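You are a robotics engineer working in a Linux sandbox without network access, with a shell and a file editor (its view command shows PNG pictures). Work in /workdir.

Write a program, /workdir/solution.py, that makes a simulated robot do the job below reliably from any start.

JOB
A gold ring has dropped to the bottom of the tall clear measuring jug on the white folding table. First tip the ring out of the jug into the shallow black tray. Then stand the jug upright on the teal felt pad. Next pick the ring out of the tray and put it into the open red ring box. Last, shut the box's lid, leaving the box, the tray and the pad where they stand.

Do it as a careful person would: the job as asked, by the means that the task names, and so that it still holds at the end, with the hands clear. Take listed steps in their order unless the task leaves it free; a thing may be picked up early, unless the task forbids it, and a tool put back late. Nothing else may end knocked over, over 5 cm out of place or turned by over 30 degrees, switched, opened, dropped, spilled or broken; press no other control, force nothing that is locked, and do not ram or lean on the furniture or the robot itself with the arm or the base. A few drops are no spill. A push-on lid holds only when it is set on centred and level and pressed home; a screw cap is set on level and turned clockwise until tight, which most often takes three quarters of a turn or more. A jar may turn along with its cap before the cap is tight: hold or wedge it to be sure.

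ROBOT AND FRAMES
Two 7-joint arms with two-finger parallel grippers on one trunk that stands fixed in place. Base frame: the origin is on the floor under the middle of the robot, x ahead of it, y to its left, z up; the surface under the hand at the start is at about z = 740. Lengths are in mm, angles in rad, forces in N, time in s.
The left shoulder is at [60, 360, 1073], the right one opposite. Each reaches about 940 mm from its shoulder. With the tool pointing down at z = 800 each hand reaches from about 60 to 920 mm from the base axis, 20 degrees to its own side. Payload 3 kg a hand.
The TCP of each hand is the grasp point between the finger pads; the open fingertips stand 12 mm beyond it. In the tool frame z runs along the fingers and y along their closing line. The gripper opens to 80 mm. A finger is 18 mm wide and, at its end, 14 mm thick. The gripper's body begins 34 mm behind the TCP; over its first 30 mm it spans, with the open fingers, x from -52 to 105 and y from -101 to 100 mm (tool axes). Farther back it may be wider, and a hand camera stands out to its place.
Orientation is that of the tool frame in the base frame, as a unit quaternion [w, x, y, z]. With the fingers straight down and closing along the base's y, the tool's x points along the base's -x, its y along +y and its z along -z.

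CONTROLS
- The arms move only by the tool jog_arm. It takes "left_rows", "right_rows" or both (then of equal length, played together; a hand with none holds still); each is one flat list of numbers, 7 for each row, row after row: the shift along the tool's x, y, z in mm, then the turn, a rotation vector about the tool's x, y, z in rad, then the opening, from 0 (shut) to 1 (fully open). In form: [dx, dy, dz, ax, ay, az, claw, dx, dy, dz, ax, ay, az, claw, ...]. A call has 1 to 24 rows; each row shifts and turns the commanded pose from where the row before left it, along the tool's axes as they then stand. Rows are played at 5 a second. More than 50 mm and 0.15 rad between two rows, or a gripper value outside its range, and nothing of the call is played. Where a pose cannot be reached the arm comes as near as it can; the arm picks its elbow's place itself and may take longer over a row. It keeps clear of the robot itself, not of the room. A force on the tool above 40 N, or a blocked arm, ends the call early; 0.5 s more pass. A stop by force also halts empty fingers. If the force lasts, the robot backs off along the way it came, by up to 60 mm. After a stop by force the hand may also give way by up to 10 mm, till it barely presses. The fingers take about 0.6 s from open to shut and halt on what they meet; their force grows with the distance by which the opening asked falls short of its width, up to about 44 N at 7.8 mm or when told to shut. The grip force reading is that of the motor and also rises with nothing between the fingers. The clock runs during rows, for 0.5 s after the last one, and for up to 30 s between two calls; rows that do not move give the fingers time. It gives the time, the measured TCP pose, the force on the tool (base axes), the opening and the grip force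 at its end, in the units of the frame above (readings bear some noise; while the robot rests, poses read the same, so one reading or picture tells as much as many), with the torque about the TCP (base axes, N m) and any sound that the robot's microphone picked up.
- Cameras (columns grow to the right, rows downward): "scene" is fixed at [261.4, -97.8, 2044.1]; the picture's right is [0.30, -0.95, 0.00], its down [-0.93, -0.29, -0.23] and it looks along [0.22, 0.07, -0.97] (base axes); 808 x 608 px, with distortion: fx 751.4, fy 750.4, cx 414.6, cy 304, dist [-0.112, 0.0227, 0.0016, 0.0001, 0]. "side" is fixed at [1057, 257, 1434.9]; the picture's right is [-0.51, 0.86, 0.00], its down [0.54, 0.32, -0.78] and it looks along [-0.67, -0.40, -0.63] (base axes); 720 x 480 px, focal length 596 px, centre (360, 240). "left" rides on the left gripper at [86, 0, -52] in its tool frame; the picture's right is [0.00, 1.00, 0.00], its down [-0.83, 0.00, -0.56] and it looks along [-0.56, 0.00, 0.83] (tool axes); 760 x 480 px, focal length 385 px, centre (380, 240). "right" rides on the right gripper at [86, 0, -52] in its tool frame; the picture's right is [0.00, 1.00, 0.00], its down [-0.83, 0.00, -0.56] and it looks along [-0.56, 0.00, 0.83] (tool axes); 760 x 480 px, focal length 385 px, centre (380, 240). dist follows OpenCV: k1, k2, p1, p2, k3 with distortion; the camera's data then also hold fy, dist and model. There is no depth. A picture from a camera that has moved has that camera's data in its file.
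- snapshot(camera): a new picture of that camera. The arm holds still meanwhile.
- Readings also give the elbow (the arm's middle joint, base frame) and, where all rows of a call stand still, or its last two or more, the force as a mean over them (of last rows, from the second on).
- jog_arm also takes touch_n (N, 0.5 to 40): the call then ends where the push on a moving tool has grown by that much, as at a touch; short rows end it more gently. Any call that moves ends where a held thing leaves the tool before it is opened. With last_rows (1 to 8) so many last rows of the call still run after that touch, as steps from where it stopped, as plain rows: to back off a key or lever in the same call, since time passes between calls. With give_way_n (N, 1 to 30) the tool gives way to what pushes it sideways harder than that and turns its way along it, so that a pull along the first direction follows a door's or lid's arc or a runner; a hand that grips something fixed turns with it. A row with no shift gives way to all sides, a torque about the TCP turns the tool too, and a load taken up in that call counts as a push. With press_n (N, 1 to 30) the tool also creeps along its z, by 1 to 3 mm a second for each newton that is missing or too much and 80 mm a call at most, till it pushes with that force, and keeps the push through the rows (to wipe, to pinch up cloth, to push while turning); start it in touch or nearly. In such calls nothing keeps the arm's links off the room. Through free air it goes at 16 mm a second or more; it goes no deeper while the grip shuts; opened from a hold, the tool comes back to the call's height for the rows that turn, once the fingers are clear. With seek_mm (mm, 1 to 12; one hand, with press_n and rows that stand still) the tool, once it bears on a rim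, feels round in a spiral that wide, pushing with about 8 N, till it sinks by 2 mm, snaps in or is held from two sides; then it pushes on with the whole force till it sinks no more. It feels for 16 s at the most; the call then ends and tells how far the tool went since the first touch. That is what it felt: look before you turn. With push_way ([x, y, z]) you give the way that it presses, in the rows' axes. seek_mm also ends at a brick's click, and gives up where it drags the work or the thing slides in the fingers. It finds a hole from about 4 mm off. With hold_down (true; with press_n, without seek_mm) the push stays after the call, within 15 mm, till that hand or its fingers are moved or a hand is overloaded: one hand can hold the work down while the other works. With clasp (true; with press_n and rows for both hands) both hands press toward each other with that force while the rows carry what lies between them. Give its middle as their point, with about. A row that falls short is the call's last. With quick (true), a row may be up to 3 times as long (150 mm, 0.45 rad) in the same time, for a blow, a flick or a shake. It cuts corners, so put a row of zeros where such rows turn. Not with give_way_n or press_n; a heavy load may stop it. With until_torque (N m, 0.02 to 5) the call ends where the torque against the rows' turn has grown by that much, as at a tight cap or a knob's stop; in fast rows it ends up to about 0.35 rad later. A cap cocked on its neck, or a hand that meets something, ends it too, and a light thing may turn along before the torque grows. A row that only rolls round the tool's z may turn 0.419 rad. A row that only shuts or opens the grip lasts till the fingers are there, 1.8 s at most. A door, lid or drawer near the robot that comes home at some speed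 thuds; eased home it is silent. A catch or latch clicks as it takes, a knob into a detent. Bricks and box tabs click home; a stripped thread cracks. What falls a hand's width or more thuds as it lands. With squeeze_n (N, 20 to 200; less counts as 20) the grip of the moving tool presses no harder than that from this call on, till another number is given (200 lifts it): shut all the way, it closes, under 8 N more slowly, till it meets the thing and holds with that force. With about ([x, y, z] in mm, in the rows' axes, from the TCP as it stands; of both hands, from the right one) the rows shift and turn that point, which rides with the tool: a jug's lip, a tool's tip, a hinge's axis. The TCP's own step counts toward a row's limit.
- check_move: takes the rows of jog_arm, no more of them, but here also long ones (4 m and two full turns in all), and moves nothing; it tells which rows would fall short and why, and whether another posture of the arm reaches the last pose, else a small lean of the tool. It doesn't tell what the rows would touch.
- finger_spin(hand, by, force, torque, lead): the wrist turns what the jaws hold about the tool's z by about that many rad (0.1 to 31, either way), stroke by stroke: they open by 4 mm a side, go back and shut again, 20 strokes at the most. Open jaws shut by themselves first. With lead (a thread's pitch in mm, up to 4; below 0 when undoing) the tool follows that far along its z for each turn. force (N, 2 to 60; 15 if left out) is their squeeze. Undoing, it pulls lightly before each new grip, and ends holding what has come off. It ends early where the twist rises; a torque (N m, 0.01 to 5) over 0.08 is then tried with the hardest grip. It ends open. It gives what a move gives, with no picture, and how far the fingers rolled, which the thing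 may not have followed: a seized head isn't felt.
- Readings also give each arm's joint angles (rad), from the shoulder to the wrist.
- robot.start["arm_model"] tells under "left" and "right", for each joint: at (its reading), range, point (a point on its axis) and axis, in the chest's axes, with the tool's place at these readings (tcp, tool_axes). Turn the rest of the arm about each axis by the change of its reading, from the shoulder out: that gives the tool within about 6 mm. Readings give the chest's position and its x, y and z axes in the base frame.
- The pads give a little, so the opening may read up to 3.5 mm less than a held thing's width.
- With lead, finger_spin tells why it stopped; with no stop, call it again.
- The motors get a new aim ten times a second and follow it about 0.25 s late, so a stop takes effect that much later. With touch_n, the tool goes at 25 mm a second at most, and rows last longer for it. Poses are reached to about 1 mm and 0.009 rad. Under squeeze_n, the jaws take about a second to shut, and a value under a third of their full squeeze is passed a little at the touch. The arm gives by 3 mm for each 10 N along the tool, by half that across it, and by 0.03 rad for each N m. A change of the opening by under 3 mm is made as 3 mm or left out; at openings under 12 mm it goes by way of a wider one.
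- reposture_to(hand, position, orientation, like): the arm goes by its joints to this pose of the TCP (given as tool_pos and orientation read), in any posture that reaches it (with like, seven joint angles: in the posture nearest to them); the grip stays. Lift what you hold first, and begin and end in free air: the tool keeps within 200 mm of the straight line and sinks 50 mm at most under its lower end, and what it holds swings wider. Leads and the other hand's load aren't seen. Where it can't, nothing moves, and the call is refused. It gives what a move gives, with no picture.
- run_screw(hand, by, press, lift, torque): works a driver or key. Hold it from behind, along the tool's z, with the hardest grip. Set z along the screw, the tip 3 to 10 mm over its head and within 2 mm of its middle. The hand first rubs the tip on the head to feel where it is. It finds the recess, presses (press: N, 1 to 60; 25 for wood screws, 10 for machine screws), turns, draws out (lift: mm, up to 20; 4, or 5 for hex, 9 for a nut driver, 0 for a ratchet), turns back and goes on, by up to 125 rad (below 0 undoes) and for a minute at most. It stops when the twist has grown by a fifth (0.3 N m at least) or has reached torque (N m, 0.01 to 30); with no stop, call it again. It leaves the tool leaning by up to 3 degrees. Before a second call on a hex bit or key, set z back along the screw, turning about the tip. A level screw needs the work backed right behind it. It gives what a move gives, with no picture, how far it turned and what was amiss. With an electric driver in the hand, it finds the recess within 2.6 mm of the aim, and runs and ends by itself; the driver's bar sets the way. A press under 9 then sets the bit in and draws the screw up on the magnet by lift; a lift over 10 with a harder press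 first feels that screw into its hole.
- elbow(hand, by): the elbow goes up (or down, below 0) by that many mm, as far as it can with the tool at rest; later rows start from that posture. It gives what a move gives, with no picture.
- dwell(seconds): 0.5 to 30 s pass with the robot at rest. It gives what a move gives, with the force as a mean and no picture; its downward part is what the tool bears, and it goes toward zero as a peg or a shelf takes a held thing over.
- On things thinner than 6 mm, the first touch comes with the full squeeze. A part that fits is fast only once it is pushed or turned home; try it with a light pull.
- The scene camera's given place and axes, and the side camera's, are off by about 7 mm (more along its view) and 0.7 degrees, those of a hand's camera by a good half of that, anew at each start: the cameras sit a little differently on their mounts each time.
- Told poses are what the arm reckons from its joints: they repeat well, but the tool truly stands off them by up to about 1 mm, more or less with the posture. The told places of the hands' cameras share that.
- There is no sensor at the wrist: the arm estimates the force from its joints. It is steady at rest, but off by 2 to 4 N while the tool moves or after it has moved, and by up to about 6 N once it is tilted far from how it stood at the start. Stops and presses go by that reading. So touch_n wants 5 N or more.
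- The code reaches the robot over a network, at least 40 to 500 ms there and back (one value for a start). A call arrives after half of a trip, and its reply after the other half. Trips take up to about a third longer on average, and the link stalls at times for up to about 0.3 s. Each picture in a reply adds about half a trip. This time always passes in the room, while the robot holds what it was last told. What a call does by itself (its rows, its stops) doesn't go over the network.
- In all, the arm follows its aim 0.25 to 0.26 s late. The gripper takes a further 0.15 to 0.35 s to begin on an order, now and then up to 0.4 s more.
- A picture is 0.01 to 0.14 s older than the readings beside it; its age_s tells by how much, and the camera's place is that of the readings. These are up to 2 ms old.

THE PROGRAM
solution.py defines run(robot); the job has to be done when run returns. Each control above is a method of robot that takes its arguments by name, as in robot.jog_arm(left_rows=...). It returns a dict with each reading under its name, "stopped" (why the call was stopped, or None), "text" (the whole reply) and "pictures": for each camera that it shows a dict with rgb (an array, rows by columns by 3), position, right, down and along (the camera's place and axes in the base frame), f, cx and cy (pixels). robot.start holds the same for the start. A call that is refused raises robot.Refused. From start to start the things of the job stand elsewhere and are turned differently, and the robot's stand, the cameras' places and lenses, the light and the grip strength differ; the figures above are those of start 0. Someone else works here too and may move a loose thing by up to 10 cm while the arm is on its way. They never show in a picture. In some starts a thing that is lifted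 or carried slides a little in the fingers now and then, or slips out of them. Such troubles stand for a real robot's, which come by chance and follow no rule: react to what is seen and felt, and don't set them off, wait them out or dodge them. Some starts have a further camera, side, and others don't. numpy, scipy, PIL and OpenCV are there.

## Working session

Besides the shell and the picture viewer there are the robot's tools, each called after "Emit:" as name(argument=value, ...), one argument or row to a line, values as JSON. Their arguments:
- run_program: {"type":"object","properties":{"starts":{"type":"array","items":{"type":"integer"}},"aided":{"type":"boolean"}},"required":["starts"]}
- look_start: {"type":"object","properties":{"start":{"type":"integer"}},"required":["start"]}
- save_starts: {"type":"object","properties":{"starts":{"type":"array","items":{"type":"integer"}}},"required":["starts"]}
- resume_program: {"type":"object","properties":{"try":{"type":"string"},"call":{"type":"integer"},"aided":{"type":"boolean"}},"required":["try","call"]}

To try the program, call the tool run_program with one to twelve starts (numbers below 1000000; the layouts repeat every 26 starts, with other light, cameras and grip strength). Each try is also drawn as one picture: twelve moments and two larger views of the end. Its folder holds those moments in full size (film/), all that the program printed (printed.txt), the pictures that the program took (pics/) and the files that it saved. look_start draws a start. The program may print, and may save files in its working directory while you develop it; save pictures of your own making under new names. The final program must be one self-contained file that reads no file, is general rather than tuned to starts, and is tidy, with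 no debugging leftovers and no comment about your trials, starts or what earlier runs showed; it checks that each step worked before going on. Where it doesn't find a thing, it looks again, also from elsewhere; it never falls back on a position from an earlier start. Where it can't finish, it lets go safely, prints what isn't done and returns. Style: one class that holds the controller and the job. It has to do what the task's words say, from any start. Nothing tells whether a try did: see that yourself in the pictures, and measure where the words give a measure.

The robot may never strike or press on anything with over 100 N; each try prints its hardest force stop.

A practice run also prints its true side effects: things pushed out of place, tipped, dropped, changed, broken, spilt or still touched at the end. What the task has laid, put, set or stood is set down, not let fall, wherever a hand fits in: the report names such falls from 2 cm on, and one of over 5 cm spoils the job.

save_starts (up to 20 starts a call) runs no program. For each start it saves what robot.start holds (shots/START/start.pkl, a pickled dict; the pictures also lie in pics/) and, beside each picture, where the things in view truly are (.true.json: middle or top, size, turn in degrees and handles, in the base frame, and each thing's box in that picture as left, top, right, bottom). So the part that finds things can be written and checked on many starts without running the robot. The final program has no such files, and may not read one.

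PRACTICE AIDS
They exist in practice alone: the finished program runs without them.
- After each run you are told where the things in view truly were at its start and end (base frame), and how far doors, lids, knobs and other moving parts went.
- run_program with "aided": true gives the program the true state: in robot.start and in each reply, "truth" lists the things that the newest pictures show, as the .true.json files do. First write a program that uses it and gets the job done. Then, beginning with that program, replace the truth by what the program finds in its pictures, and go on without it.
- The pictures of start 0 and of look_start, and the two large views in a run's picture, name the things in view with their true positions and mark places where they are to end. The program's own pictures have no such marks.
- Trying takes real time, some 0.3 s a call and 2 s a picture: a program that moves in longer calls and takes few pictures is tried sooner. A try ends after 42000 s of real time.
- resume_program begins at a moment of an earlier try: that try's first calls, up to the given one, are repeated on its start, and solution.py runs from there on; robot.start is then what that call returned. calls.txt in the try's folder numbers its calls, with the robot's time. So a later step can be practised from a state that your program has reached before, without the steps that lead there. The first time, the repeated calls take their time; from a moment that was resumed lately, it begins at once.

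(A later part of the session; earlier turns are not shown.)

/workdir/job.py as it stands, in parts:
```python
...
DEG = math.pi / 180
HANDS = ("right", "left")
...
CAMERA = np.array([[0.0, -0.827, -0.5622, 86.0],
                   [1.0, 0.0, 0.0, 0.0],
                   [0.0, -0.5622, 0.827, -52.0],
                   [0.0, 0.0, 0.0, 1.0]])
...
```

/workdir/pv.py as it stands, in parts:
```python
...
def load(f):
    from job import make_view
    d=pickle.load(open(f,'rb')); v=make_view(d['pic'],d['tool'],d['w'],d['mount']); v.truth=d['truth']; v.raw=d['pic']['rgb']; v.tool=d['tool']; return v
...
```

```bash
cd /workdir && sed -n 1,370p src/f_job.py
```

```text
# --------------------------------------------------------------------------------------- job

PARKING = {"left": (380, 560, 1150), "right": (380, -560, 1150)}
SURVEY = {"left": [(390, 110, 1220, 3), (540, 130, 1220, 15), (470, 10, 1220, 18)],
          "right": [(390, -200, 1220, 3), (540, -230, 1220, 15), (480, -100, 1220, 18),
                    (550, -50, 1290, 34), (620, -130, 1240, 34), (560, -200, 1300, 34)]}
SEARCH_SPOTS = [(x, y) for x in (560, 760, 360) for y in (100, -150, -400)]
ARM_MARGIN = 45.0
ATTEMPTS = 7
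RING_SQUEEZE, RING_CARRY = 20.0, TABLE + 57
THINGS = ("jug", "pad", "tray", "box")
RING_BEDS = {"box": ((BOX_HALF - 6, BOX_HALF - 6), BOX_FLOOR), "tray": (TRAY_HALF, TRAY_FLOOR),
             "pad": (PAD_HALF, PAD_TOP)}
GOOD_MATCH = {"jug": 0.5, "pad": 0.5, "tray": 0.6, "box": 0.55, "ring": 0.68}


class RingJob:
    """Drives the two arms through the job. Each step returns whether it saw that it worked."""

    def __init__(self, robot):
        self.robot = robot
        self.state = dict(robot.start)
        turn = Rotation.from_matrix(np.transpose(self.state["chest axes"])).as_rotvec()
        chest = frame(self.state["chest position"], turn)
        self.arms = {hand: make_arm(self.state["arm_model"][hand], chest) for hand in HANDS}
        self.asked = {hand: FULL_OPENING for hand in HANDS}
        self.mounts = {hand: calibrate(self.state["pictures"][hand], self.width(hand)) for hand in HANDS}
        self.places = {}
        self.lid = LID_OPEN
        self.clutter = np.empty((0, 3))
        self.busy = None
        self.hold = None
        self.ring = None
        self.ring_spot = None
        self.spare_spot = None
        self.count = Counter()

    # ------------------------------------------------------------------------- readings, moves

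    def call(self, control, **arguments):
        reply = getattr(self.robot, control)(**arguments)
        self.state.update(reply)
        if "left the tool" in (reply.get("stopped") or ""):
            self.state.update(self.robot.dwell(seconds=1.5))  # the fingers shut, what fell comes to rest
        return reply

    def tool(self, hand):
        w, x, y, z = self.state[hand + "_orientation"]
        return frame(self.state[hand + "_tool_pos"], Rotation.from_quat([x, y, z, w]).as_rotvec())

    def joints(self, hand):
        return np.array(self.state[hand + "_joint angles"])

    def width(self, hand):
        return self.state[hand + "_grip_width"]

    def rows(self, hand, path, step, turn):
        rows, here = [], self.tool(hand)
        for goal in path:
            distance, angle = apart(here, goal)
            count = max(math.ceil(distance / step), math.ceil(angle / turn), 1)
            start = here
            for index in range(1, count + 1):
                there = between(start[None], goal[None], index / count)[0]
                change = np.linalg.inv(here) @ there
                rows.append([*change[:3, 3].tolist(), *Rotation.from_matrix(change[:3, :3]).as_rotvec().tolist(),
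                             self.asked[hand] / FULL_OPENING])
                here = there
        return rows

    def move(self, hand, path, step=30.0, turn=0.12, **options):
        """Take the tool along straight lines through the poses; tell whether it got to the last."""
        rows = self.rows(hand, path, step, turn)
        for first in range(0, len(rows), 24):
            if self.call("jog_arm", **{hand + "_rows": sum(rows[first:first + 24], [])}, **options)["stopped"]:
                return False
        return apart(self.tool(hand), path[-1])[0] < 6

    def creep(self, hand, goal, force=9.0, step=4.0):
        """Move slowly till the goal or a touch; tell whether the goal was reached."""
        for _ in range(3):
            before = self.tool(hand)
            if self.move(hand, [goal], step, turn=0.03, touch_n=force):
                return True
            if apart(before, self.tool(hand))[0] < 4:
                break
        return False

    def grip(self, hand, opening, squeeze=200.0):
        self.asked[hand] = float(opening)
        self.call("jog_arm", **{hand + "_rows": [0.0] * 6 + [self.asked[hand] / FULL_OPENING]}, squeeze_n=squeeze)
        return self.width(hand)

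    def view(self, hand):
        self.call("dwell", seconds=0.5)
        picture = self.call("snapshot", camera=hand)["pictures"][hand]
        return make_view(picture, self.tool(hand), self.width(hand), self.mounts[hand])

    # -------------------------------------------------------------------------------- planning

    def gaps(self, hand, trail, opening, hold=None, ignore=(), parking=False):
        """For each posture, the least gap to the things, the clutter and the other arm as it will wait.
        The clutter is mapped larger than it is, so a slight overlap with it counts as a very small gap."""
        other = OTHER[hand]
        arm, joints = self.arms[other], self.joints(other)
        if other != self.busy and not parking:
            joints = postures(arm, frame(PARKING[other])[None] @ pointing_down(0))[0][0]
        things = [whole_arm(arm, joints, self.hold if other == self.busy else None) + (0, 0, 0, ARM_MARGIN)]
        for part, kind in (("jug", "jug"), ("tray", "tray"), ("box", "box"), ("lid", "box")):
            if kind in self.places and part not in ignore and not (part == "jug" and self.hold is not None):
                things.append(thing_balls(part, self.places[kind], self.lid))
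        known, mapped = (clearance(self.arms[hand], trail, obstacles, opening, hold)
                         for obstacles in (np.vstack(things), balls(filled(self.clutter), 8)))
        return np.minimum(known, np.maximum(mapped, (mapped + 14) / 4))

    def rank(self, hand, paths, costs, opening, hold=None, ignore=(), from_here=False):
        """The paths that the arm can follow clear of things, as plans, the best first."""
        arm, paths = self.arms[hand], np.array(paths)
        if from_here:
            start = np.tile(self.tool(hand), (len(paths), 1, 1, 1))
            trail, slack = follow(arm, np.tile(self.joints(hand), (len(paths), 1)), np.hstack([start, paths]))
            steps = np.linspace(trail[:, :-1], trail[:, 1:], 5)[1:]
            trail = steps.transpose(1, 2, 0, 3).reshape(len(paths), -1, 7)
        else:
            joints, first = postures(arm, paths[:, 0])
            trail, slack = follow(arm, joints, paths)
            slack = np.minimum(slack, first)
        usable = np.flatnonzero(slack > 0.02)
        if not len(usable):
            return []
        gaps = self.gaps(hand, trail[usable].reshape(-1, 7), opening, hold, ignore)
        ease = np.minimum(60 * slack, 20) - 8 * np.maximum(np.abs(trail[..., 2]).max(1) - 0.8, 0) - costs
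        plans = [SimpleNamespace(hand=hand, index=index, path=list(paths[index]), joints=trail[index, 0],
                                 opening=opening, cost=costs[index], gap=gap,
                                 score=min(gap, 35) + 2 * min(gap, 12) + ease[index])
                 for index, gap in zip(usable, gaps.reshape(len(usable), -1).min(1)) if gap > 0]
        return sorted(plans, key=lambda plan: -plan.score)

    def best(self, plans, purpose):
        if not plans:
            raise RuntimeError(f"there is no clear way to {purpose}")
        return max(plans, key=lambda plan: plan.score)

    def reachable(self, plans, purpose):
        """The best of some plans from the present pose that the robot itself finds in reach."""
        for plan in plans[:12]:
            rows = self.rows(plan.hand, plan.path, 400, 0.8)[:24]
            if "short" not in self.robot.check_move(**{plan.hand + "_rows": sum(rows, [])})["text"]:
                return plan
        return self.best(plans, purpose)

    def travel(self, hand, goal, joints, parking=False):
        """Go up, across by the joints and down to the goal, no higher than is needed."""
        if not parking:
            self.park(OTHER[hand])
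        arm, ends = self.arms[hand], np.array([self.tool(hand), goal])
        known = np.array([self.joints(hand), joints])
        inward = (arm.points[0] - ends[:, :3, 3]) * (1, 1, 0)
        inward /= np.linalg.norm(inward, axis=1, keepdims=True)
        ways = []
        levels = (0, 860, 920, 990, 1060, 1130) if self.places else (1120,)
        for level, slant in itertools.product(levels, (0, 0.5, 1)):
            rise = np.maximum(level - ends[:, 2, 3], 0)
            tops = ends.copy()
            tops[:, :3, 3] += rise[:, None] * (Z + slant * inward)
            high, slack = inverse(arm, tops, known, 12)
            trail = np.vstack([np.linspace(known[0], high[0], 6)[1:], np.linspace(high[0], high[1], 60),
                               np.linspace(high[1], known[1], 6)[:-1]])
            gap = self.gaps(hand, trail, self.width(hand), parking=parking).min()
            ways.append((min(gap, 30) - 0.01 * rise.sum() * (1 + slant) - 100 * (slack.min() < 0), tops, high))
        _, tops, high = max(ways, key=lambda way: way[0])
        if apart(tops[0], ends[0])[0] > 3:
            self.move(hand, [tops[0]])
        self.reposture(hand, tops[1], high[1], 2)
        if apart(self.tool(hand), goal)[0] > 5:
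            self.move(hand, [goal])

    def reposture(self, hand, goal, joints, splits):
        x, y, z, w = Rotation.from_matrix(goal[:3, :3]).as_quat().tolist()
        try:
            if self.call("reposture_to", hand=hand, position=goal[:3, 3].tolist(), orientation=[w, x, y, z],
                         like=joints.tolist())["stopped"]:
                raise RuntimeError(f"the {hand} arm was stopped on its way")
        except self.robot.Refused:
            if not splits:
                raise
            halfway = (self.joints(hand) + joints) / 2
            self.reposture(hand, forward(self.arms[hand], halfway[None])[0][0], halfway, splits - 1)
            self.reposture(hand, goal, joints, splits - 1)

    def park(self, hand):
        """Take a hand out of the way, unless it is at work."""
        goal = frame(PARKING[hand]) @ pointing_down(0)
        if hand != self.busy and apart(self.tool(hand), goal)[0] > 20:
            self.travel(hand, goal, postures(self.arms[hand], goal[None])[0][0], parking=True)

    # --------------------------------------------------------------------------------- looking

    def look(self, target, distance, earlier=(), slant=0 * Z):
        """A view down at the target by a free hand, if there is one, from somewhere other than the
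        earlier views. It is best turned from the vertical by slant, one way or the other."""
        options = list(itertools.product((0, 130) if self.busy else (0,), range(0, 360, 30), leans(14, 28, 40)))
        poses = np.array([aimed(target, distance + extra, yaw * DEG, lean) for extra, yaw, lean in options])
        cameras = poses @ CAMERA
        costs = np.array([60 * np.linalg.norm([lean - slant, lean + slant], axis=1).min() + 0.15 * extra
                          for extra, _, lean in options])
        for view in filter(None, earlier):
            shift, angle = apart(cameras, view.pose)
            costs += 0.4 * np.maximum(120 - shift, 0) + 10 * np.maximum(1 - angle, 0)
        if self.busy:
            around = target + np.vstack([circle(radius, 0)[::4] for radius in (30, 80)])
            blockers = whole_arm(self.arms[self.busy], self.joints(self.busy), self.hold)
            costs += 150 * hidden_share(cameras[:, :3, 3], around, blockers)
        plans = [plan for hand in HANDS if hand != self.busy
                 for plan in self.rank(hand, poses[:, None], costs, self.width(hand))]
        plans.sort(key=lambda plan: 2 * np.abs(plan.joints - self.joints(plan.hand)).sum() - plan.score)
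        for plan in plans[:20:4]:
            try:
                self.travel(plan.hand, plan.path[0], plan.joints)
            except self.robot.Refused:
                continue
            return self.view(plan.hand)
        return None

    def match(self, view, kind):
        """The score and the place of the best match for a thing. In doubt, it has stayed where it was."""
        if kind not in self.places:
            return find_thing(view, kind, self.lid)
        if kind == "jug":
            view = copy.copy(view)
            view.pose = raised(view.pose, TABLE - self.jug_pose()[2, 3])
        near, anywhere = refine(view, kind, [self.places[kind]], self.lid), find_thing(view, kind, self.lid)
        return near if near[0] > anywhere[0] - 0.03 else anywhere

    def note(self, kind, score, place):
        """Keep a thing's place if the match is good, or fair and where the thing was seen before."""
        again = kind in self.places and np.linalg.norm((place - self.places[kind]) * (1, 1, 60)) < 7
        if score < GOOD_MATCH[kind] * (0.7 if again else 1):
            return False
        self.places[kind] = place
        self.clutter = without(self.clutter, kind, place)
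        return True

    def looks(self, kind, earlier=(), slant=0 * Z):
        """Views of where a thing was last seen, from different sides, and then of all the table."""
        height, distance = {"jug": (90, 340), "box": (40, 300)}.get(kind, (0, 380))
        views = list(earlier)
        for spot in ([self.places[kind][:2]] * 3 if kind in self.places else []) + SEARCH_SPOTS:
            view = self.look(np.r_[spot, TABLE + height], distance + 70 * bool(views), views[-2:], slant)
            if view:
                views.append(view)
                yield view

    def find(self, kind, earlier=()):
        """Note where a thing stands, and give the view that shows it. A doubtful match gets a closer look."""
        for view in self.looks(kind, earlier):
            score, place = self.match(view, kind)
            if self.note(kind, score, place):
                return view
            if score > 0.7 * GOOD_MATCH[kind]:
                view = self.look(np.r_[place[:2], TABLE + 50], 360, [view])
                if view and self.note(kind, *self.match(view, kind)):
                    return view
        raise RuntimeError(f"the {kind} can't be found")

    def stayed(self, kind, tolerance):
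        """Whether the other hand's camera finds the thing where the busy hand is heading."""
        before = self.places[kind]
        self.find(kind)
        self.park(OTHER[self.busy])
        turned = math.sin(self.places[kind][2] - before[2])
        return np.linalg.norm((self.places[kind] - before)[:2]) < tolerance and abs(turned) < 0.15

    def box_stayed(self, hand):
        """Whether the hand's own camera shows the box close to its place, which is then refined."""
        return self.note("box", *refine(self.view(hand), "box", [self.places["box"]], self.lid, 0.45))

    def survey(self):
        """Find the things and map the clutter, each time from slightly different stations."""
        views, offset = [], 12 * min(self.count["survey"], 2) * heading(2.4 * self.count["survey"])
        self.count["survey"] += 1
        for hand, stations in SURVEY.items():
            for *position, tilt in stations:
                pose = aimed(position + offset, 0, 0, -tilt * DEG * Y)
                self.travel(hand, pose, postures(self.arms[hand], pose[None])[0][0])
                views.append(self.view(hand))
        for kind in THINGS:
            self.note(kind, *max((self.match(view, kind) for view in views[:7]), key=lambda match: match[0]))
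        self.clutter = find_clutter(views, self.places)
        for kind in THINGS:
            if kind not in self.places:
                self.find(kind)
        if self.spare_spot is None:
            self.spare_spot = self.places["jug"]
        return True

    # ------------------------------------------------------------------------------------- jug

    def jug_pose(self):
        if self.hold is not None:
            return self.tool(self.busy) @ np.linalg.inv(self.hold)
        jug = on_table(self.places["jug"])
        return raised(jug, PAD_TOP * ("pad" in self.places and within(self.places["pad"], PAD_HALF, jug[:3, 3])))

    def holding_jug(self):
        """Whether the jug is still between the fingers; if not, the hand backs off and looks for it."""
        if self.hold is not None and self.width(self.busy) < HANDLE_WIDTH - 8:
            self.places["jug"] = place_of(self.jug_pose())
            self.release(self.busy, 66)
            self.find("jug")
        return self.hold is not None

    def release(self, hand, opening):
        self.grip(hand, opening)
        self.busy = self.hold = None
        self.move(hand, [backed(self.tool(hand), 70)], step=18)

    def pours(self, start, hold):
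        """Paths of the tool that take the jug from a pose to the tray, upright for a share of the way,
        then tip it and bring it back to a safe tilt."""
        tray, extra = self.places["tray"], 8 * min(self.count["pour"], 2)
        paths, costs = [], []
        for yaw, lift, share in itertools.product(np.arange(0, 360, 15) * DEG, (45, 125), (0, 0.7)):
            pour, lifted = pour_path(tray, yaw, lift, extra), no_lower(start, TABLE + lift)
            carried = frame(share * (pour[0] - lifted)[:3, 3] * (1, 1, 0)) @ lifted
            paths.append([lifted, carried, *pour, pour[1], pour[0]] @ hold)
            costs.append(12 * math.sin(yaw - tray[2]) ** 2 + 0.1 * lift - 20 * share + 5 * apart(start, pour[0])[1])
        return np.array(paths), np.array(costs)

    def set_downs(self, start, hold, spot=None):
        """Paths of the tool that take the jug from a pose to its stand on the pad, or else on a spot
        of the table, and leave it."""
        (x, y, _), height = (self.places["pad"], PAD_TOP) if spot is None else (spot, 0)
        paths, costs = [], []
        for yaw, lift in itertools.product(np.arange(0, 360, 15) * DEG, (45, 125)):
            stand = on_table((x, y, yaw), height)
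            paths.append([no_lower(start, TABLE + lift) @ hold, raised(stand, lift) @ hold, stand @ hold,
                          backed(stand @ hold, 70)])
            costs.append(0.1 * lift + 5 * apart(start, stand)[1])
        return np.array(paths), np.array(costs)

    def take_jug(self, errands):
        """Take the jug by its handle, with a hand and a hold that suit the errand."""
        jug, plans = self.jug_pose(), []
        for hand, side, lean in itertools.product(HANDS, (0, math.pi), (45, 30, 58)):
            hold = frame(JUG_HOLD) @ pointing_down(side, -lean * DEG * Y)
            paths, costs = errands(jug, hold)
            approach = np.tile([backed(jug @ hold, 70), jug @ hold], (len(paths), 1, 1, 1))
            for plan in self.rank(hand, np.hstack([approach, paths]), costs + 0.4 * abs(lean - 45),
                                  HANDLE_WIDTH, hold, ignore=["jug"])[:1]:
                plan.hold = hold
                plans.append(plan)
        plan = self.best(plans, "take the jug")
        self.grip(plan.hand, 66)
        self.travel(plan.hand, plan.path[0], plan.joints)
        self.busy = plan.hand
        if not self.stayed("jug", 12):
            self.busy = None
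            return False
        if self.creep(plan.hand, self.jug_pose() @ plan.hold):
            if abs(self.grip(plan.hand, 0) - HANDLE_WIDTH) < 4:
                self.hold = plan.hold
                return True
        self.release(plan.hand, 66)
        self.find("jug")
        return False

    def carry(self, errands, purpose, *details):
```

```bash
cd /workdir && sed -n 371,730p src/f_job.py
```

```text
        """The best path of the tool for the held jug, from where it is now."""
        self.park(OTHER[self.busy])
        paths, costs = errands(self.jug_pose(), self.hold, *details)
        plans = self.rank(self.busy, paths, costs, HANDLE_WIDTH, self.hold, from_here=True)
        return self.reachable(plans, purpose).path

    def pour(self):
        """Tip the jug over the tray, and tell whether it got that far."""
        if not self.holding_jug() and not self.take_jug(self.pours):
            return False
        hand, path = self.busy, self.carry(self.pours, "tip the jug over the tray")
        arrived = self.move(hand, path[:3], step=22, turn=0.08)
        if not (self.holding_jug() and arrived and self.stayed("tray", 10)):
            return False
        self.ring_spot = self.places["tray"][:2]
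        self.count["pour"] += 1
        if self.move(hand, path[3:5], step=14, turn=0.08):
            self.move(hand, path[5:8], step=5, turn=0.03, touch_n=14)
        if self.holding_jug():
            self.move(hand, path[8:], step=22, turn=0.1)
        return True

    def empty_jug(self):
        """Pour the ring into the tray. A ring that misses the tray is fetched into it."""
        if self.ring is None and not self.pour():
            return False
        if self.ring_in("tray"):
            return True
        if self.ring_astray():
            self.let_go()
            if self.take_ring():
                self.set_ring_down(self.places["tray"])
            return self.ring_in("tray")
        self.ring = None
        return False

    def set_jug_down(self, spot=None):
        """Stand the held jug on the pad, or else on a spot of the table; tell whether it was let go there."""
        hand, path = self.busy, self.carry(self.set_downs, "set the jug down", spot)
        arrived = self.move(hand, path[:2], step=22, turn=0.08)
        if not (self.holding_jug() and arrived and (spot is not None or self.stayed("pad", 6))):
            return False
        self.move(hand, [raised(path[2], 20)], step=15)
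        self.creep(hand, raised(path[2], -8), force=5)
        self.places["jug"] = place_of(self.jug_pose())
        self.release(hand, 60)
        return True

    def jug_on_pad(self):
        self.note("pad", *self.match(self.find("jug"), "pad"))
        return np.linalg.norm((self.places["jug"] - self.places["pad"])[:2]) < 15

    def stand_jug(self):
        return (self.holding_jug() or self.take_jug(self.set_downs)) and self.set_jug_down() and self.jug_on_pad()

    # ------------------------------------------------------------------------------------ ring

    def rings(self, view, spot, reach, floor, clutter=()):
        """The rings in a view, less the box's gold clasp, a ring still in the jug and gold on the clutter."""
        clasp = apply(on_table(self.places["box"]) @ lid_frame(self.lid), [3 * Z - 64 * X])
        decoys = np.vstack([balls(clasp, 15), balls(apply(self.jug_pose(), circle(18, 12)[::8]), 28), *clutter])
        return [ring for ring in find_rings(view, spot, reach, floor)
                if not hidden_share(view.pose[None, :3, 3], ring.middle[None], decoys)[0]]

    def bed(self, point):
        """What lies under a point, and the height of its floor."""
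        for kind, (half, floor) in RING_BEDS.items():
            if within(self.places[kind], half, point):
                return kind, floor
        return "table", 0.0

    def ring_in(self, kind):
        """Whether one of three looks shows the ring in the tray, or in the box; it is then noted."""
        (half, floor), views = RING_BEDS[kind], []
        for _ in range(3):
            views.append(self.find(kind, views))
            for ring in self.rings(views[-1], self.places[kind], 1.3 * half[0] + 15, floor):
                if self.bed(ring.middle)[0] == kind:
                    self.ring = ring
                    return True
        return False

    def ring_at(self, spot):
        """Whether two looks from different sides show the ring lying at one point near a spot; it is then noted."""
        views, rings = [], []
        for _ in range(3):
            views.append(self.look(spot, 280, views))
            for ring in self.rings(views[-1], spot, 35, self.bed(spot)[1])[:1] if views[-1] else []:
                if any(np.linalg.norm(ring.middle - other.middle) < 6 for other in rings):
                    self.ring = ring
                    return True
                rings.append(ring)
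        return False

    def ring_astray(self):
        """Whether a search of the table, outward from where the ring was last, finds it."""
        spots = sorted([self.ring_spot, *SEARCH_SPOTS], key=lambda spot: np.linalg.norm(spot - self.ring_spot))
        for slant, spot in itertools.product((0 * Z, 28 * DEG * X), spots):
            view = self.look(np.r_[spot, TABLE], 380, slant=slant)
            if view and any(self.ring_at(glimpse.middle)
                            for glimpse in self.rings(view, spot, 250, 0, balls(self.clutter, 20))):
                return True
        return False

    def picks(self, hand):
        """Plans to pinch the flat ring beside its gem, with no wall of the tray between the fingers."""
        ring, tray = self.ring, on_table(self.places["tray"])
        local, inside = unapply(tray, ring.middle)[:2], self.bed(ring.middle)[0] == "tray"
        outward = np.sign(local) * np.clip(np.abs(local) - TRAY_HALF + 19, 0, 2) * inside
        plans = []
        for opening in (42, 32):
            paths, costs = [], []
            for yaw, lean in itertools.product(range(0, 360, 10), (0, -15, 15, -28, 28)):
                tool = pointing_down(self.places["tray"][2] + yaw * DEG) @ spin(lean * DEG * Y)
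                pinch = tips_at(tool, opening, ring.middle - tray[:3, :2] @ outward, ring.floor + 2.5, 0.45)
                tips = pinch[:3, 3] + tip_corners(tool, opening)
                if all(within(self.places["tray"], TRAY_HALF, tip) == inside for tip in tips):
                    paths.append([raised(pinch, 55), raised(pinch, 25), pinch])
                    costs.append(abs(lean) + 2 * (42 - opening) + 25 * (abs(tool[:3, 1] @ ring.gem) > 0.55))
            plans += self.rank(hand, paths, costs, opening) if paths else []
        return plans

    def deposits(self, hand, width):
        """Plans to bring the pinched ring to the box's mouth, clear of the lid."""
        box = self.places["box"]
        paths, costs = [], []
        for yaw, lean, height in itertools.product(range(0, 360, 15), leans(10, 20, 30, 40), (1, 10, 21)):
            tool = spin(box[2] * Z) @ pointing_down(yaw * DEG, lean)
            mouth = tips_at(tool, width, apply(on_table(box), -3 * X), BOX_RIM + height)
            paths.append([frame(-15 * heading(box[2])) @ backed(mouth, 50), backed(mouth, 20), mouth])
            costs.append(3 * (apply(mouth, TIP * Z)[2] - TABLE - BOX_RIM) + 10 * np.linalg.norm(lean) + 45 * (height > 10))
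        return self.rank(hand, paths, costs, width + 5, ignore=["box"])

    def topple_ring(self):
        """Tip the ring from its edge onto its face with the shut fingers, away from any walls."""
        ring, paths, costs = self.ring, [], []
        middle = self.places.get(self.bed(ring.middle)[0], ring.middle)[:2]
        for way, yaw, lean, height in itertools.product((ring.axis, -ring.axis), (0, math.pi), leans(20), (14, 19)):
            tool = pointing_down(math.atan2(way[1], way[0]) + yaw, lean)
            start, end = (tips_at(tool, 0, ring.middle + shift * way, ring.floor + height) for shift in (-22, 5))
            paths.append([raised(start, 50), start, end, raised(end, 50)])
            costs.append(height + 60 * np.linalg.norm(lean) + 0.5 * np.linalg.norm(end[:2, 3] - middle))
        plan = self.best([plan for hand in HANDS for plan in self.rank(hand, paths, costs, 0)], "lay the ring flat")
        self.grip(plan.hand, 0)
        self.travel(plan.hand, plan.path[0], plan.joints)
        _, start, end, away = plan.path
        if self.move(plan.hand, [raised(start, 20)], step=12) and self.creep(plan.hand, start, force=7):
            self.move(plan.hand, [end], step=4)
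        self.move(plan.hand, [away], step=12)

    def ring_shift(self, hand):
        """The small shift from the ring's noted place to where the hand over it sees it, if it does."""
        for ring in self.rings(self.view(hand), self.ring.middle, 30, self.ring.floor):
            if np.linalg.norm(ring.middle - self.ring.middle) < 9 and ring.flat:
                return frame(ring.middle - self.ring.middle)
        return None

    def take_ring(self):
        """Pinch the noted ring, if possible with a hand that also reaches the box. A ring on its
        edge is only laid flat."""
        self.ring_spot = self.ring.middle[:2]
        if not self.ring.flat:
            self.topple_ring()
            return False
        onward = {hand: self.deposits(hand, 2 * RING_OUTER) for hand in HANDS}
        if not any(onward.values()):
            raise RuntimeError("there is no clear way into the box")
        plans = [plan for hand in HANDS for plan in self.picks(hand)]
        for plan in plans:
            plan.score += max((deposit.score - 3 * np.abs(deposit.joints - plan.joints).sum()
                               for deposit in onward[plan.hand][:20]), default=-1000)
        plan = self.best(plans, "pick up the ring")
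        hand = plan.hand
        self.grip(hand, plan.opening)
        self.travel(hand, plan.path[0], plan.joints)
        shift = self.ring_shift(hand)
        if shift is None:
            return False
        _, close, pinch = shift @ plan.path
        self.move(hand, [close], step=12)
        if self.creep(hand, pinch, force=7):
            self.grip(hand, 0, RING_SQUEEZE)
        self.move(hand, [no_lower(close, RING_CARRY)], step=12)
        self.busy = hand
        return self.holding_ring()

    def holding_ring(self):
        """Whether the ring is still between the fingers; if it has left them, the spot is noted."""
        if self.busy and self.hold is None and not (self.asked[self.busy] == 0 and self.width(self.busy) > 3):
            self.ring_spot, self.busy = self.tool(self.busy)[:2, 3], None
        return self.busy is not None and self.hold is None

    def carry_ring(self, plans, purpose):
        """Take the held ring to the start of one of some plans, by the lowest straight way that is
        clear or else by the joints, and give that plan's path."""
        hand, best = self.busy, self.best(plans, purpose)
        self.park(OTHER[hand])
        here, paths, costs = self.tool(hand), [], []
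        for plan, extra in itertools.product(plans[:80], (0, 30, 70)):
            paths.append([no_lower(here, RING_CARRY + extra), no_lower(plan.path[0], RING_CARRY + extra), *plan.path])
            costs.append(plan.cost + 0.3 * extra + 3 * apart(here, plan.path[0])[1])
        ways = self.rank(hand, paths, costs, best.opening, ignore=["box"], from_here=True)
        if ways and ways[0].score > best.score - 35:
            path = self.reachable(ways, purpose).path
            self.move(hand, path[:3], step=25, turn=0.1)
            return path[2:]
        self.travel(hand, best.path[0], best.joints)
        return best.path

    def lay_ring(self, hand, above, close, end):
        """Take the ring down from above, and let it go if the fingers get to the end."""
        if self.move(hand, [close], step=12):
            self.creep(hand, end, force=7)
        if apart(self.tool(hand), end)[0] < 8:
            self.grip(hand, self.width(hand) + 5)
        self.move(hand, [close, above], step=12)

    def set_ring_down(self, spot):
        """Lay the held ring in the tray or on the table."""
        hand, width, floor = self.busy, self.width(self.busy), self.bed(on_table(spot)[:3, 3])[1]
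        options = list(itertools.product(np.arange(0, 360, 30) * DEG, leans(15, 30)))
        ends = [tips_at(pointing_down(*option), width, spot, floor + 5) for option in options]
        plans = self.rank(hand, [[raised(end, 50), raised(end, 20), end] for end in ends],
                          [60 * np.linalg.norm(lean) for _, lean in options], width + 5)
        path = self.carry_ring(plans, "lay the ring down")
        if self.holding_ring():
            self.lay_ring(hand, *path)

    def bring_ring(self):
        """Lay the held ring in the box, or else where the jug first stood, for the other hand."""
        hand, planned = self.busy, on_table(self.places["box"])
        plans = self.deposits(hand, self.width(hand))
        if not plans:
            self.set_ring_down(self.spare_spot)
            return
        path = self.carry_ring(plans, "bring the ring to the box")
        if self.holding_ring() and apart(self.tool(hand), path[0])[0] < 8:
            if self.box_stayed(hand):
                self.lay_ring(hand, *on_table(self.places["box"]) @ np.linalg.inv(planned) @ path)
            else:
                self.find("box")

    def box_ring(self):
        if not self.holding_ring():
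            if not (self.ring_in("tray") or self.ring_in("box") or self.ring_astray()):
                raise RuntimeError("the ring can't be found")
            if self.bed(self.ring.middle)[0] == "box" and self.ring.flat:
                return True
            if not self.take_ring():
                return False
        self.bring_ring()
        return not self.holding_ring() and self.ring_in("box") and self.ring.flat

    # ------------------------------------------------------------------------------------- lid

    def push_lid(self):
        """Take the lid one stage further, and tell whether it was then felt and seen to be shut."""
        box, steep, home = on_table(self.places["box"]), self.lid > LID_STEEP, False
        pushes, paths, costs = [], [], []
        for yaw, lean in itertools.product(np.arange(0, 360, 15) * DEG, leans(10, 20, 30)):
            tool = pointing_down(yaw, lean)
            push = lid_path(tool, self.lid, 2 + min(self.count["roll"], 2))
            if push:
                pushes.append(push)
                paths.append(box @ np.array([raised(push[0], 45), push[0], push[len(push) // 2], push[-1]]))
                costs.append(15 * math.cos(yaw) ** 2 + 30 * np.linalg.norm(lean) + 400 * steep * max(tool[0, 2], 0) ** 2)
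        plans = [plan for hand in HANDS for plan in self.rank(hand, paths, costs, 0, ignore=["box", "lid"])]
        plan = self.best(plans, "shut the lid")
        hand = plan.hand
        self.grip(hand, 0)
        self.travel(hand, plan.path[0], plan.joints)
        if self.box_stayed(hand):
            push = on_table(self.places["box"]) @ pushes[plan.index]
            self.move(hand, [raised(push[0], 10)], step=10)
            if steep:
                self.move(hand, push, step=6)
                self.count["roll"] += 1
            elif self.move(hand, [*push[:-3], raised(push[-1], 7)], step=6, touch_n=20):
                home = self.press(hand, push[-1])
            self.move(hand, [raised(self.tool(hand), 60)], step=12)
        self.grip(hand, FULL_OPENING)
        return self.find_lid() < 15 * DEG and home

    def press(self, hand, goal):
        """Press down, harder if need be, and tell whether the tool stopped at the goal's height."""
        for force in (9, 22):
            self.creep(hand, raised(goal, -12), force, step=1.5)
            if abs(self.tool(hand)[2, 3] - goal[2, 3]) < 3.5:
                return True
        return False

    def find_lid(self):
        """Look at the box, and note its place and how far its lid stands open."""
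        angles = np.linspace(0, LID_OPEN, 11)
        for view in self.looks("box", slant=40 * DEG * heading(self.places["box"][2])):
            matches = [refine(view, "box", [self.places["box"]], angle) for angle in angles]
            if max(score for score, _ in matches) < GOOD_MATCH["box"]:
                matches = [find_thing(view, "box", angle) for angle in angles]
            best = np.argmax([score for score, _ in matches])
            if self.note("box", *matches[best]):
                self.lid = angles[best]
                return self.lid
        raise RuntimeError("the box can't be found")

    def shut_lid(self):
        if self.lid > LID_STEEP:
            self.push_lid()
        return self.lid <= LID_STEEP and self.push_lid()

    # ------------------------------------------------------------------------------- whole job

    def let_go(self):
        """Stand a held jug where it was taken from, or lay a held ring in the tray, and take the hands away."""
        if self.holding_jug():
            in_the_way = self.ring and np.linalg.norm((self.ring.middle - self.places["jug"])[:2]) < 130
            self.set_jug_down(None if in_the_way else self.places["jug"])
        if self.holding_ring():
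            self.set_ring_down(self.places["tray"])
        free = not (self.holding_jug() or self.holding_ring())
        for hand in HANDS:
            self.park(hand)
        return free

    def manage(self, step):
        """Try a step till it has worked. Where it gets stuck, the hands let go and look over the table anew."""
        stuck = 0
        for _ in range(ATTEMPTS):
            try:
                if stuck and self.let_go() and step != self.survey:
                    self.survey()
                if step():
                    return True
                stuck = 0
            except Exception as trouble:
                print("Held up:", trouble)
                stuck += 1
                if stuck == 3:
                    break
        return False

    def run(self):
        steps = [(self.survey, "find the things"),
                 (self.empty_jug, "tip the ring into the tray"),
                 (self.stand_jug, "stand the jug on the pad"),
                 (self.box_ring, "put the ring into the box"),
                 (self.shut_lid, "shut the lid"),
                 (lambda: self.jug_on_pad() or self.stand_jug(), "see that the jug still stands on the pad")]
        undone = [name for _, name in itertools.dropwhile(lambda step: self.manage(step[0]), steps)]
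        if not self.manage(self.let_go):
            undone.append("take the hands away")
        print("Not done: " + "; ".join(undone) if undone else "The job is done.")


def run(robot):
    RingJob(robot).run()
```

```bash
cd /workdir && cat wrap.py pv.py lg.sh crop.py sm.py
```

```text
"""dev wrapper: logs truth + decisions to log.txt, saves views"""
import sys,pickle,time,traceback,numpy as np
sys.path.insert(0,'/workdir')
import job,tv
from job import *
NAMES={'measuring jug':'jug','parts tray':'tray','felt sleeve':'pad','ring':'ring','ring box':'box','ring box lid':'lid'}
def launch(robot,body=None,save=True,state=None):
    f=open('log.txt','w'); T={}; prev={}; S=dict(n=0,v=0,t=0)
    def lp(*a): print(*a,file=f,flush=True)
    r1=lambda a,n=0:np.round(np.asarray(a,float),n).tolist() if n else np.round(np.asarray(a,float)).astype(int).tolist()
    def note(r):
        out=[]
        for t in r.get('truth') or []:
            n=t['name']; T[n]=t; v=np.r_[t['centre'],t.get('yaw',t.get('now')) or 0,t.get('tilt') or 0]
            if n in prev and np.abs(v-prev[n]).max()>1.5: out.append(f"{NAMES.get(n,n)}{r1(v)}"); prev[n]=v
            prev.setdefault(n,v)
        return out
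    note(robot.start)
    class P:
        start=robot.start; Refused=robot.Refused
        def __getattr__(s,name):
            def g(**kw):
                S['n']+=1
                try: r=getattr(robot,name)(**kw)
                except robot.Refused as e: lp(S["n"],name,"REFUSED",str(e)[:200],[r1(v,2) for v in kw.values() if isinstance(v,list)]); raise
                h=kw.get('hand') or kw.get('camera') or next((k[:-5] for k in kw if k.endswith('_rows')),None)
                out=note(r); st=r.get('stopped'); S['t']=r.get('clock',S['t'])
                if name=='check_move':
                    if 'short' in r['text']: lp(S['n'],'check:',r['text'][:150])
                elif name in('jog_arm','reposture_to'):
                    lp(S['n'],f"{S['t']:.0f}s",name[:3],h[0],r1(r[h+'_tool_pos'],1),'w',r[h+'_grip_width'],'Fz',r[h+'_wrist_force'][2],*out,*(['STOP',st[:90]] if st else []),*(['HEARD',r['heard']] if r.get('heard') else []),*(['SHORT'] if 'short' in r['text'] else []))
                elif out: lp(S['n'],name,*out)
                return r
            return g
    mv=job.make_view
    def make_view(pic,tool,w,mount):
        v=mv(pic,tool,w,mount); v.n=S['v']; S['v']+=1
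        if save: pickle.dump(dict(pic={k:pic[k] for k in('rgb','f','cx','cy')},tool=tool,w=w,mount=mount,truth=dict(T)),open(f'v{v.n:02d}.pkl','wb'))
        return v
    job.make_view=make_view
    def keep(s): pickle.dump(({k:({a:b for a,b in v.items() if a!='pictures'} if k=='state' else v) for k,v in s.__dict__.items() if k not in('robot','lp','T') and not callable(v)},dict(T)),open(f's{S["n"]}.pkl','wb'))
    def spy(mod,name,fmt):
        o=getattr(mod,name)
        def g(*a,**k):
            r=o(*a,**k); s=fmt(r,*a,**k)
            if s: lp('  ',s)
            return r
        setattr(mod,name,g)
    def ft(r,v,k,*a):
        if v.n<11 and not S.get('surveyed'): return
        e=r1(tv.perr(r[1],tv.tplace(T,k),k),1) if tv.KN[k] in T else r1(r[1],1)
        return f'v{v.n} {k} {r[0]:.2f} err {e}'
    spy(RingJob,'match',lambda r,s,v,k:ft(r,v,k))
    job.print=lambda *a:(print(*a),lp('PRINT',*a),a[0].startswith('Held') and not isinstance(a[1],RuntimeError) and lp(traceback.format_exc()[-700:]))
    spy(job,'refine',lambda r,v,k,st,lid,share=0:len(st)==1 and k=='box' and (share or r[0]>0.6 and sys._getframe(2).f_code.co_name!='match') and f'lid {lid/DEG:.0f} '+ft(r,v,k))
    spy(job,'find_rings',lambda r,v,*a:f"v{v.n} rings {[(round(float(x.score),2),'F' if x.flat else 'U',r1(x.middle-(T['ring']['centre'] if 'ring' in T else 0),1)) for x in r[:3]]}")
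    spy(RingJob,'best',lambda r,s,p,w:None if w.startswith('look') else f'plan {w}: {r.hand} #{r.index} gap {r.gap:.0f} score {r.score:.0f} q {r1(r.joints,1)}')
    spy(RingJob,'reachable',lambda r,s,p,w:f'plan {w}: {r.hand} #{r.index} gap {r.gap:.0f} score {r.score:.0f}')
    for n in('survey','empty_jug','stand_jug','box_ring','shut_lid','take_jug','take_ring','push_lid','let_go','ring_astray'):
        if hasattr(RingJob,n): spy(RingJob,n,lambda r,s,*a,n=n:S.update(surveyed=1) or keep(s) or f'== {n} {r} t={S["t"]:.0f} cpu={time.process_time():.0f} call={S["n"]}')
    if state:
        d,t=pickle.load(open(state,'rb')); J=RingJob.__new__(RingJob); J.__dict__.update(d); J.robot=P(); J.state.update(robot.start); S['surveyed']=1
        for k in t: T.setdefault(k,t[k])
    else: J=RingJob(P())
    J.lp=lp; J.T=T
    try: (body or RingJob.run)(J)
    except Exception as e: lp(traceback.format_exc()[-900:]); print("EXC",repr(e)[:100])
import sys,pickle,cv2; from mont import mont
def load(f):
    from job import make_view
    d=pickle.load(open(f,'rb')); v=make_view(d['pic'],d['tool'],d['w'],d['mount']); v.truth=d['truth']; v.raw=d['pic']['rgb']; v.tool=d['tool']; return v
if __name__=='__main__':
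    ims=[]
    for a in sys.argv[3:]:
        r,ns=a.split(':')
        for n in ns.split(','):
            im=pickle.load(open(f'runs/{r.replace("_","_start")}/v{int(n):02d}.pkl','rb'))['pic']['rgb'][...,::-1].copy(); cv2.putText(im,f'{r}:{n}',(3,20),0,0.7,(0,255,255),2); ims.append(im)
    mont(ims,'v/a.png',int(sys.argv[1]),float(sys.argv[2]))
# compact log view: sh lg.sh 014_1 [from-pattern]
f=runs/$(echo $1 | sed 's/_/_start/')/log.txt
awk -v p="${2:-== survey}" 'index($0,p){on=1} on' $f | grep -v '^ *File\|^    \|~~~\|^$\|^During\|^Traceback' | cut -c1-${3:-220}
"""crops around the true ring: python3 crop.py 021_57:16,17 ..."""
import sys,cv2,numpy as np; from pv import load; from job import *
ims=[]
for a in sys.argv[1:]:
    r,ns=a.split(':')
    for n in ns.split(','):
        v=load(f'runs/{r.replace("_","_start")}/v{int(n):02d}.pkl'); c=np.array(v.truth['ring']['centre']); p=project(v,c); s=int(30*v.focus/np.linalg.norm(c-v.pose[:3,3]))
        im=cv2.resize(cv2.getRectSubPix(v.raw,(2*s,2*s),(p.real,p.imag)),(200,200),interpolation=cv2.INTER_CUBIC)[...,::-1].copy(); cv2.putText(im,f'{r}:{n}',(3,14),0,0.5,(0,255,255),1); ims.append(im)
while len(ims)%5: ims.append(ims[0]*0)
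cv2.imwrite('v/a.png',np.vstack([np.hstack(ims[i:i+5]) for i in range(0,len(ims),5)]))
"""compact summary of runs: python3 sm.py 019"""
import sys,glob,re,pickle,numpy as np
sys.path.insert(0,'/workdir')
for pre in sys.argv[1:]:
  for d in sorted(glob.glob(f'runs/{pre}_start*'),key=lambda d:int(d.split('start')[1])):
    s=int(d.split('start')[1]); L=open(d+'/log.txt').read().split('\n'); out=[]; held=False; on=False
    for l in L:
        m=re.match(r'\s*== (\w+) (\S+) t=(\d+).*call=(\d+)',l)
        if m:
            on=True; t=m[3]
            if (m[2]!='True' or m[1]=='ring_astray') and m[1]!='push_lid' : out.append(f'{m[1]}:{m[2]}@{m[4]}')
            if m[1]=='push_lid': out.append('L')
            if m[1]=='empty_jug' and m[2]=='True':
                try:
                    J,T=pickle.load(open(f'{d}/s{m[4]}.pkl','rb')); r=J['ring']; p=J['places']['tray']; v=r.middle[:2]-p[:2]; c,si=np.cos(p[2]),np.sin(p[2])
                    out.append(f"ring({c*v[0]+si*v[1]:.0f},{-si*v[0]+c*v[1]:.0f}){'' if r.flat else 'UP'}")
                except Exception as e: pass
        elif 'REFUSED' in l: out.append('REF@'+l.split()[0])
        elif 'STOP' in l and 'changed by as much' not in l: out.append(('SLIP@' if 'left the tool' in l else 'STOP@')+l.split()[0])
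        elif 'SHORT' in l: out.append('short@'+l.split()[0])
        elif 'Error' in l or 'Held up' in l: out.append(l[:150])
        m=re.match(r'\s*v\d+ (\w+) ([\d.]+) err \[(.*)\]',l)
        if m and on:
            e=np.array(m[3].split(','),float)
            if float(m[2])<0.5 or 5<np.abs(e[:2]).max()<200: out.append(f'{m[1]}?{m[2]}/{np.abs(e[:2]).max():.0f}')
        m=re.search(r'w 2[\d.]+ Fz \S+ jug\[\d+, -?\d+, 8[12]\d, -?\d+, (\d+)\]',l)
        if m and 6<int(m[1])<30: out.append('tilt'+m[1])
        for k in('tray','pad'):
            m=re.search(k+r'(\[[^\]]*\])',l)
            if m and l[0].isdigit(): out.append(f'{k}{m[1]}@{l.split()[0]}')
    print(s,f'L{s%26}',*out[:22],f't={t}',open(d+'/printed.txt').read().strip().replace('\n','|')[-70:])
```

```bash
cd /workdir && sh lg.sh 022_104 "== stand_jug" 170 | head -150
```

```text
   == stand_jug True t=149 cpu=21 call=72
73 152s rep r [616.1, -206.3, 1029.1] w 59.7 Fz -1.7
   v16 tray 0.58 err [531.4, -160.8, 0.3]
   v16 rings [(0.88, 'F', [549.2, -188.5, 748.0])]
   plan pick up the ring: right #10 gap 19 score 77 q [0.3, 0.4, 0.0, 2.3, -0.0, 0.4, -1.4]
76 163s jog r [616.2, -204.8, 1029.0] w 41.8 Fz -2.2
77 168s rep r [549.3, -187.6, 814.2] w 41.8 Fz 0.0
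   v17 rings [(0.89, 'F', [560.2, -189.9, 748.0])]
   == take_ring False t=169 cpu=31 call=79
   == box_ring False t=169 cpu=31 call=79
80 172s rep r [451.6, -114.8, 1029.1] w 41.8 Fz -1.5
   v18 tray 0.59 err [541.8, -157.2, 0.3]
83 178s rep r [618.7, -201.8, 1058.6] w 41.8 Fz -2.8
   v19 tray 0.63 err [532.4, -160.6, 0.3]
   v19 rings [(0.87, 'F', [549.7, -188.3, 748.0])]
   plan pick up the ring: right #10 gap 19 score 77 q [0.3, 0.4, 0.0, 2.3, -0.0, 0.4, -1.4]
86 190s jog r [618.2, -201.4, 1058.8] w 41.8 Fz -2.4
87 194s rep r [549.4, -187.8, 814.0] w 41.8 Fz 0.3
   v20 rings [(0.89, 'F', [560.2, -189.7, 748.0])]
   == take_ring False t=195 cpu=43 call=89
   == box_ring False t=195 cpu=43 call=89
90 198s rep r [453.6, -114.3, 1029.5] w 41.8 Fz -0.6
   v21 tray 0.57 err [541.6, -156.6, 0.3]
93 204s rep r [618.2, -201.2, 1058.9] w 41.8 Fz -1.1
   v22 tray 0.63 err [532.0, -160.8, 0.3]
   v22 rings [(0.86, 'F', [549.3, -188.5, 748.0])]
   plan pick up the ring: right #10 gap 19 score 77 q [0.3, 0.4, 0.0, 2.3, -0.0, 0.4, -1.4]
96 215s jog r [618.4, -200.9, 1059.0] w 41.8 Fz -1.0
97 220s rep r [549.3, -188.6, 814.3] w 41.8 Fz -0.1
   v23 rings [(0.88, 'F', [560.3, -189.9, 748.0])]
   == take_ring False t=221 cpu=54 call=99
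   == box_ring False t=221 cpu=54 call=99
100 224s rep r [452.7, -114.7, 1029.4] w 41.8 Fz 0.6
   v24 tray 0.58 err [538.2, -158.4, 0.3]
   v24 rings [(0.9, 'F', [557.5, -186.6, 748.0])]
   plan pick up the ring: right #10 gap 17 score 74 q [0.3, 0.4, 0.0, 2.3, -0.0, 0.4, -1.4]
103 235s jog r [452.7, -114.6, 1029.2] w 41.8 Fz 0.6
104 237s rep r [557.2, -186.3, 813.6] w 41.8 Fz 0.7
   v25 rings [(0.89, 'F', [559.5, -189.5, 748.0])]
107 240s jog r [560.2, -189.8, 783.8] w 41.8 Fz 0.2
108 242s jog r [559.2, -189.6, 758.6] w 41.8 Fz 0.0
109 244s jog r [559.1, -189.5, 758.5] w 26.6 Fz -0.1
110 246s jog r [559.3, -189.5, 797.0] w 26.6 Fz -0.7
   == take_ring True t=246 cpu=64 call=110
   plan bring the ring to the box: right #45 gap 17 score 45 q [0.2, 0.6, 0.1, 2.0, 0.1, 0.2, -0.3]
   plan bring the ring to the box: right #0 gap 17 score 41
112 263s jog r [688.4, -166.3, 830.1] w 26.6 Fz 0.4
   lid 100 v26 box 0.39 err [728.4, -157.2, 0.5]
115 269s rep l [757.0, -33.7, 969.1] w 80.2 Fz 2.3
   v27 box 0.80 err [727.4, -149.8, 0.5]
   == box_ring False t=270 cpu=78 call=117
   plan bring the ring to the box: right #45 gap 17 score 46 q [0.2, 0.6, 0.1, 2.0, 0.1, 0.2, -0.3]
118 281s rep l [379.6, 560.5, 1149.6] w 80.2 Fz -1.5
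   plan bring the ring to the box: right #0 gap 17 score 46
120 292s jog r [692.9, -168.8, 830.2] w 26.6 Fz -0.3
   lid 100 v28 box 0.38 err [728.8, -157.0, 0.5]
123 298s rep l [762.0, -34.7, 968.3] w 80.2 Fz 0.8
   v29 box 0.81 err [727.8, -149.4, 0.5]
   == box_ring False t=300 cpu=96 call=125
   plan bring the ring to the box: right #45 gap 17 score 46 q [0.2, 0.6, 0.1, 2.0, 0.1, 0.2, -0.4]
126 311s rep l [379.4, 559.9, 1150.1] w 80.2 Fz -1.2
   plan bring the ring to the box: right #0 gap 17 score 46
128 323s jog r [693.6, -168.6, 830.4] w 26.2 Fz -0.2
   lid 100 v30 box 0.40 err [729.2, -157.0, 0.5]
131 329s rep l [762.3, -34.6, 969.0] w 80.2 Fz 0.2
   v31 box 0.81 err [727.4, -149.8, 0.5]
   == box_ring False t=330 cpu=114 call=133
   plan bring the ring to the box: right #45 gap 17 score 45 q [0.2, 0.6, 0.1, 2.0, 0.1, 0.2, -0.4]
134 341s rep l [379.5, 560.4, 1149.9] w 80.2 Fz -1.3
   plan bring the ring to the box: right #0 gap 17 score 45
136 352s jog r [693.4, -168.2, 830.4] w 26.2 Fz 0.5
   lid 100 v32 box 0.35 err [728.8, -157.0, 0.5]
139 358s rep l [762.0, -35.2, 969.0] w 80.2 Fz -0.2
   v33 box 0.81 err [727.4, -149.8, 0.5]
   == box_ring False t=359 cpu=131 call=141
   plan lay the ring down: right #0 gap 30 score 74 q [0.4, 0.4, 0.0, 2.3, -0.0, 0.4, 0.4]
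142 365s rep l [379.4, 560.0, 1150.5] w 80.2 Fz -1.0
   plan lay the ring down: right #3 gap 30 score 73
144 372s jog r [538.1, -158.4, 810.3] w 26.2 Fz -0.8
145 374s jog r [538.8, -158.5, 780.9] w 26.2 Fz 0.1
146 376s jog r [537.5, -158.8, 761.3] w 26.2 Fz -2.0
147 377s jog r [537.6, -158.7, 761.3] w 31.5 Fz -2.1
148 379s jog r [538.1, -158.5, 810.6] w 31.5 Fz -1.2
149 382s rep r [379.7, -559.4, 1150.2] w 31.5 Fz 0.5
   == let_go True t=382 cpu=137 call=149
PRINT Not done: put the ring into the box; shut the lid; see that the jug still stands on the pad
```

```bash
cd /workdir && cat > mnt.py <<'E'
import glob,pickle,sys,numpy as np
from job import *
for d in sorted(glob.glob('runs/022_start*')):
    fs=sorted(glob.glob(d+'/s*.pkl'),key=lambda f:int(f.split('/s')[-1][:-4]))
    J,T=pickle.load(open(fs[0],'rb'))
    out=[]
    for h in HANDS:
        m=J['mounts'][h]; out.append((np.round(m[:3,3]-CAMERA[:3,3],1),np.round(Rotation.from_matrix(m[:3,:3]@CAMERA[:3,:3].T).as_rotvec()/DEG,2)))
    print(d[-3:],*[f'{a} {b} |' for a,b in out])
E
python3 mnt.py; python3 pv.py 2 1.0 022_104:16,17,26,27; ls runs/022_start104 | head -80 | tr '\n' ' '
```

```text
100 [-0.3 -6.9 -2.4] [-0.15 -0.02  0.15] | [ 0.9 -0.5 -4.3] [ 0.29 -0.02 -0.1 ] |
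101 [-3.7 -2.   4.6] [ 0.47  0.02 -0.08] | [ 4.4  0.1 -0.6] [ 0.1   0.01 -0.05] |
102 [ 6.3 -2.2 -1.5] [ 0.03  0.01 -0.  ] | [ 1.5 -2.1 -1.8] [-0.14 -0.01  0.09] |
103 [ 0.4 -0.9  4.7] [ 0.03  0.05 -0.01] | [-5.1 -3.3 -0.8] [ 0.11 -0.04 -0.03] |
104 [ 8.  -5.5  0.7] [-0.36 -0.    0.13] | [ 1.6  1.9 -1.4] [ 0.03 -0.03 -0.04] |
105 [ 2.1 -0.4 -7.8] [-0.22 -0.01  0.11] | [ 2.4  2.9 -9.3] [ 0.07 -0.02 -0.08] |
106 [ 3.5 -2.8  1.8] [ 0.29  0.02 -0.04] | [ 0.6 -0.4  4.8] [ 0.33  0.04 -0.07] |
107 [-2.6  3.4  6.6] [-0.14  0.04  0.03] | [-0.4 -2.8  1.3] [-0.3  -0.01  0.14] |
108 [ 4.1  5.  -8.4] [-0.12 -0.01  0.04] | [ 3.   4.  -4.3] [-0.   -0.02 -0.04] |
109 [ 4.2  7.8 -6.1] [ 0.02 -0.05 -0.09] | [-0.6 -2.3 -7.1] [ 0.02 -0.04  0.03] |
110 [-2.  -1.2  8.6] [-0.14  0.01  0.07] | [ 2.9 -4.   1.1] [-0.12  0.02  0.09] |
111 [-0.9  3.  -1.6] [ 0.01 -0.02 -0.04] | [ 2.4 -1.1 -0.9] [-0.03  0.    0.04] |
calls.txt film film.png log.txt pics printed.txt s110.pkl s117.pkl s125.pkl s133.pkl s141.pkl s149.pkl s31.pkl s39.pkl s55.pkl s72.pkl s79.pkl s89.pkl s99.pkl solution.py v00.pkl v01.pkl v02.pkl v03.pkl v04.pkl v05.pkl v06.pkl v07.pkl v08.pkl v09.pkl v10.pkl v11.pkl v12.pkl v13.pkl v14.pkl v15.pkl v16.pkl v17.pkl v18.pkl v19.pkl v20.pkl v21.pkl v22.pkl v23.pkl v24.pkl v25.pkl v26.pkl v27.pkl v28.pkl v29.pkl v30.pkl v31.pkl v32.pkl v33.pkl 
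```

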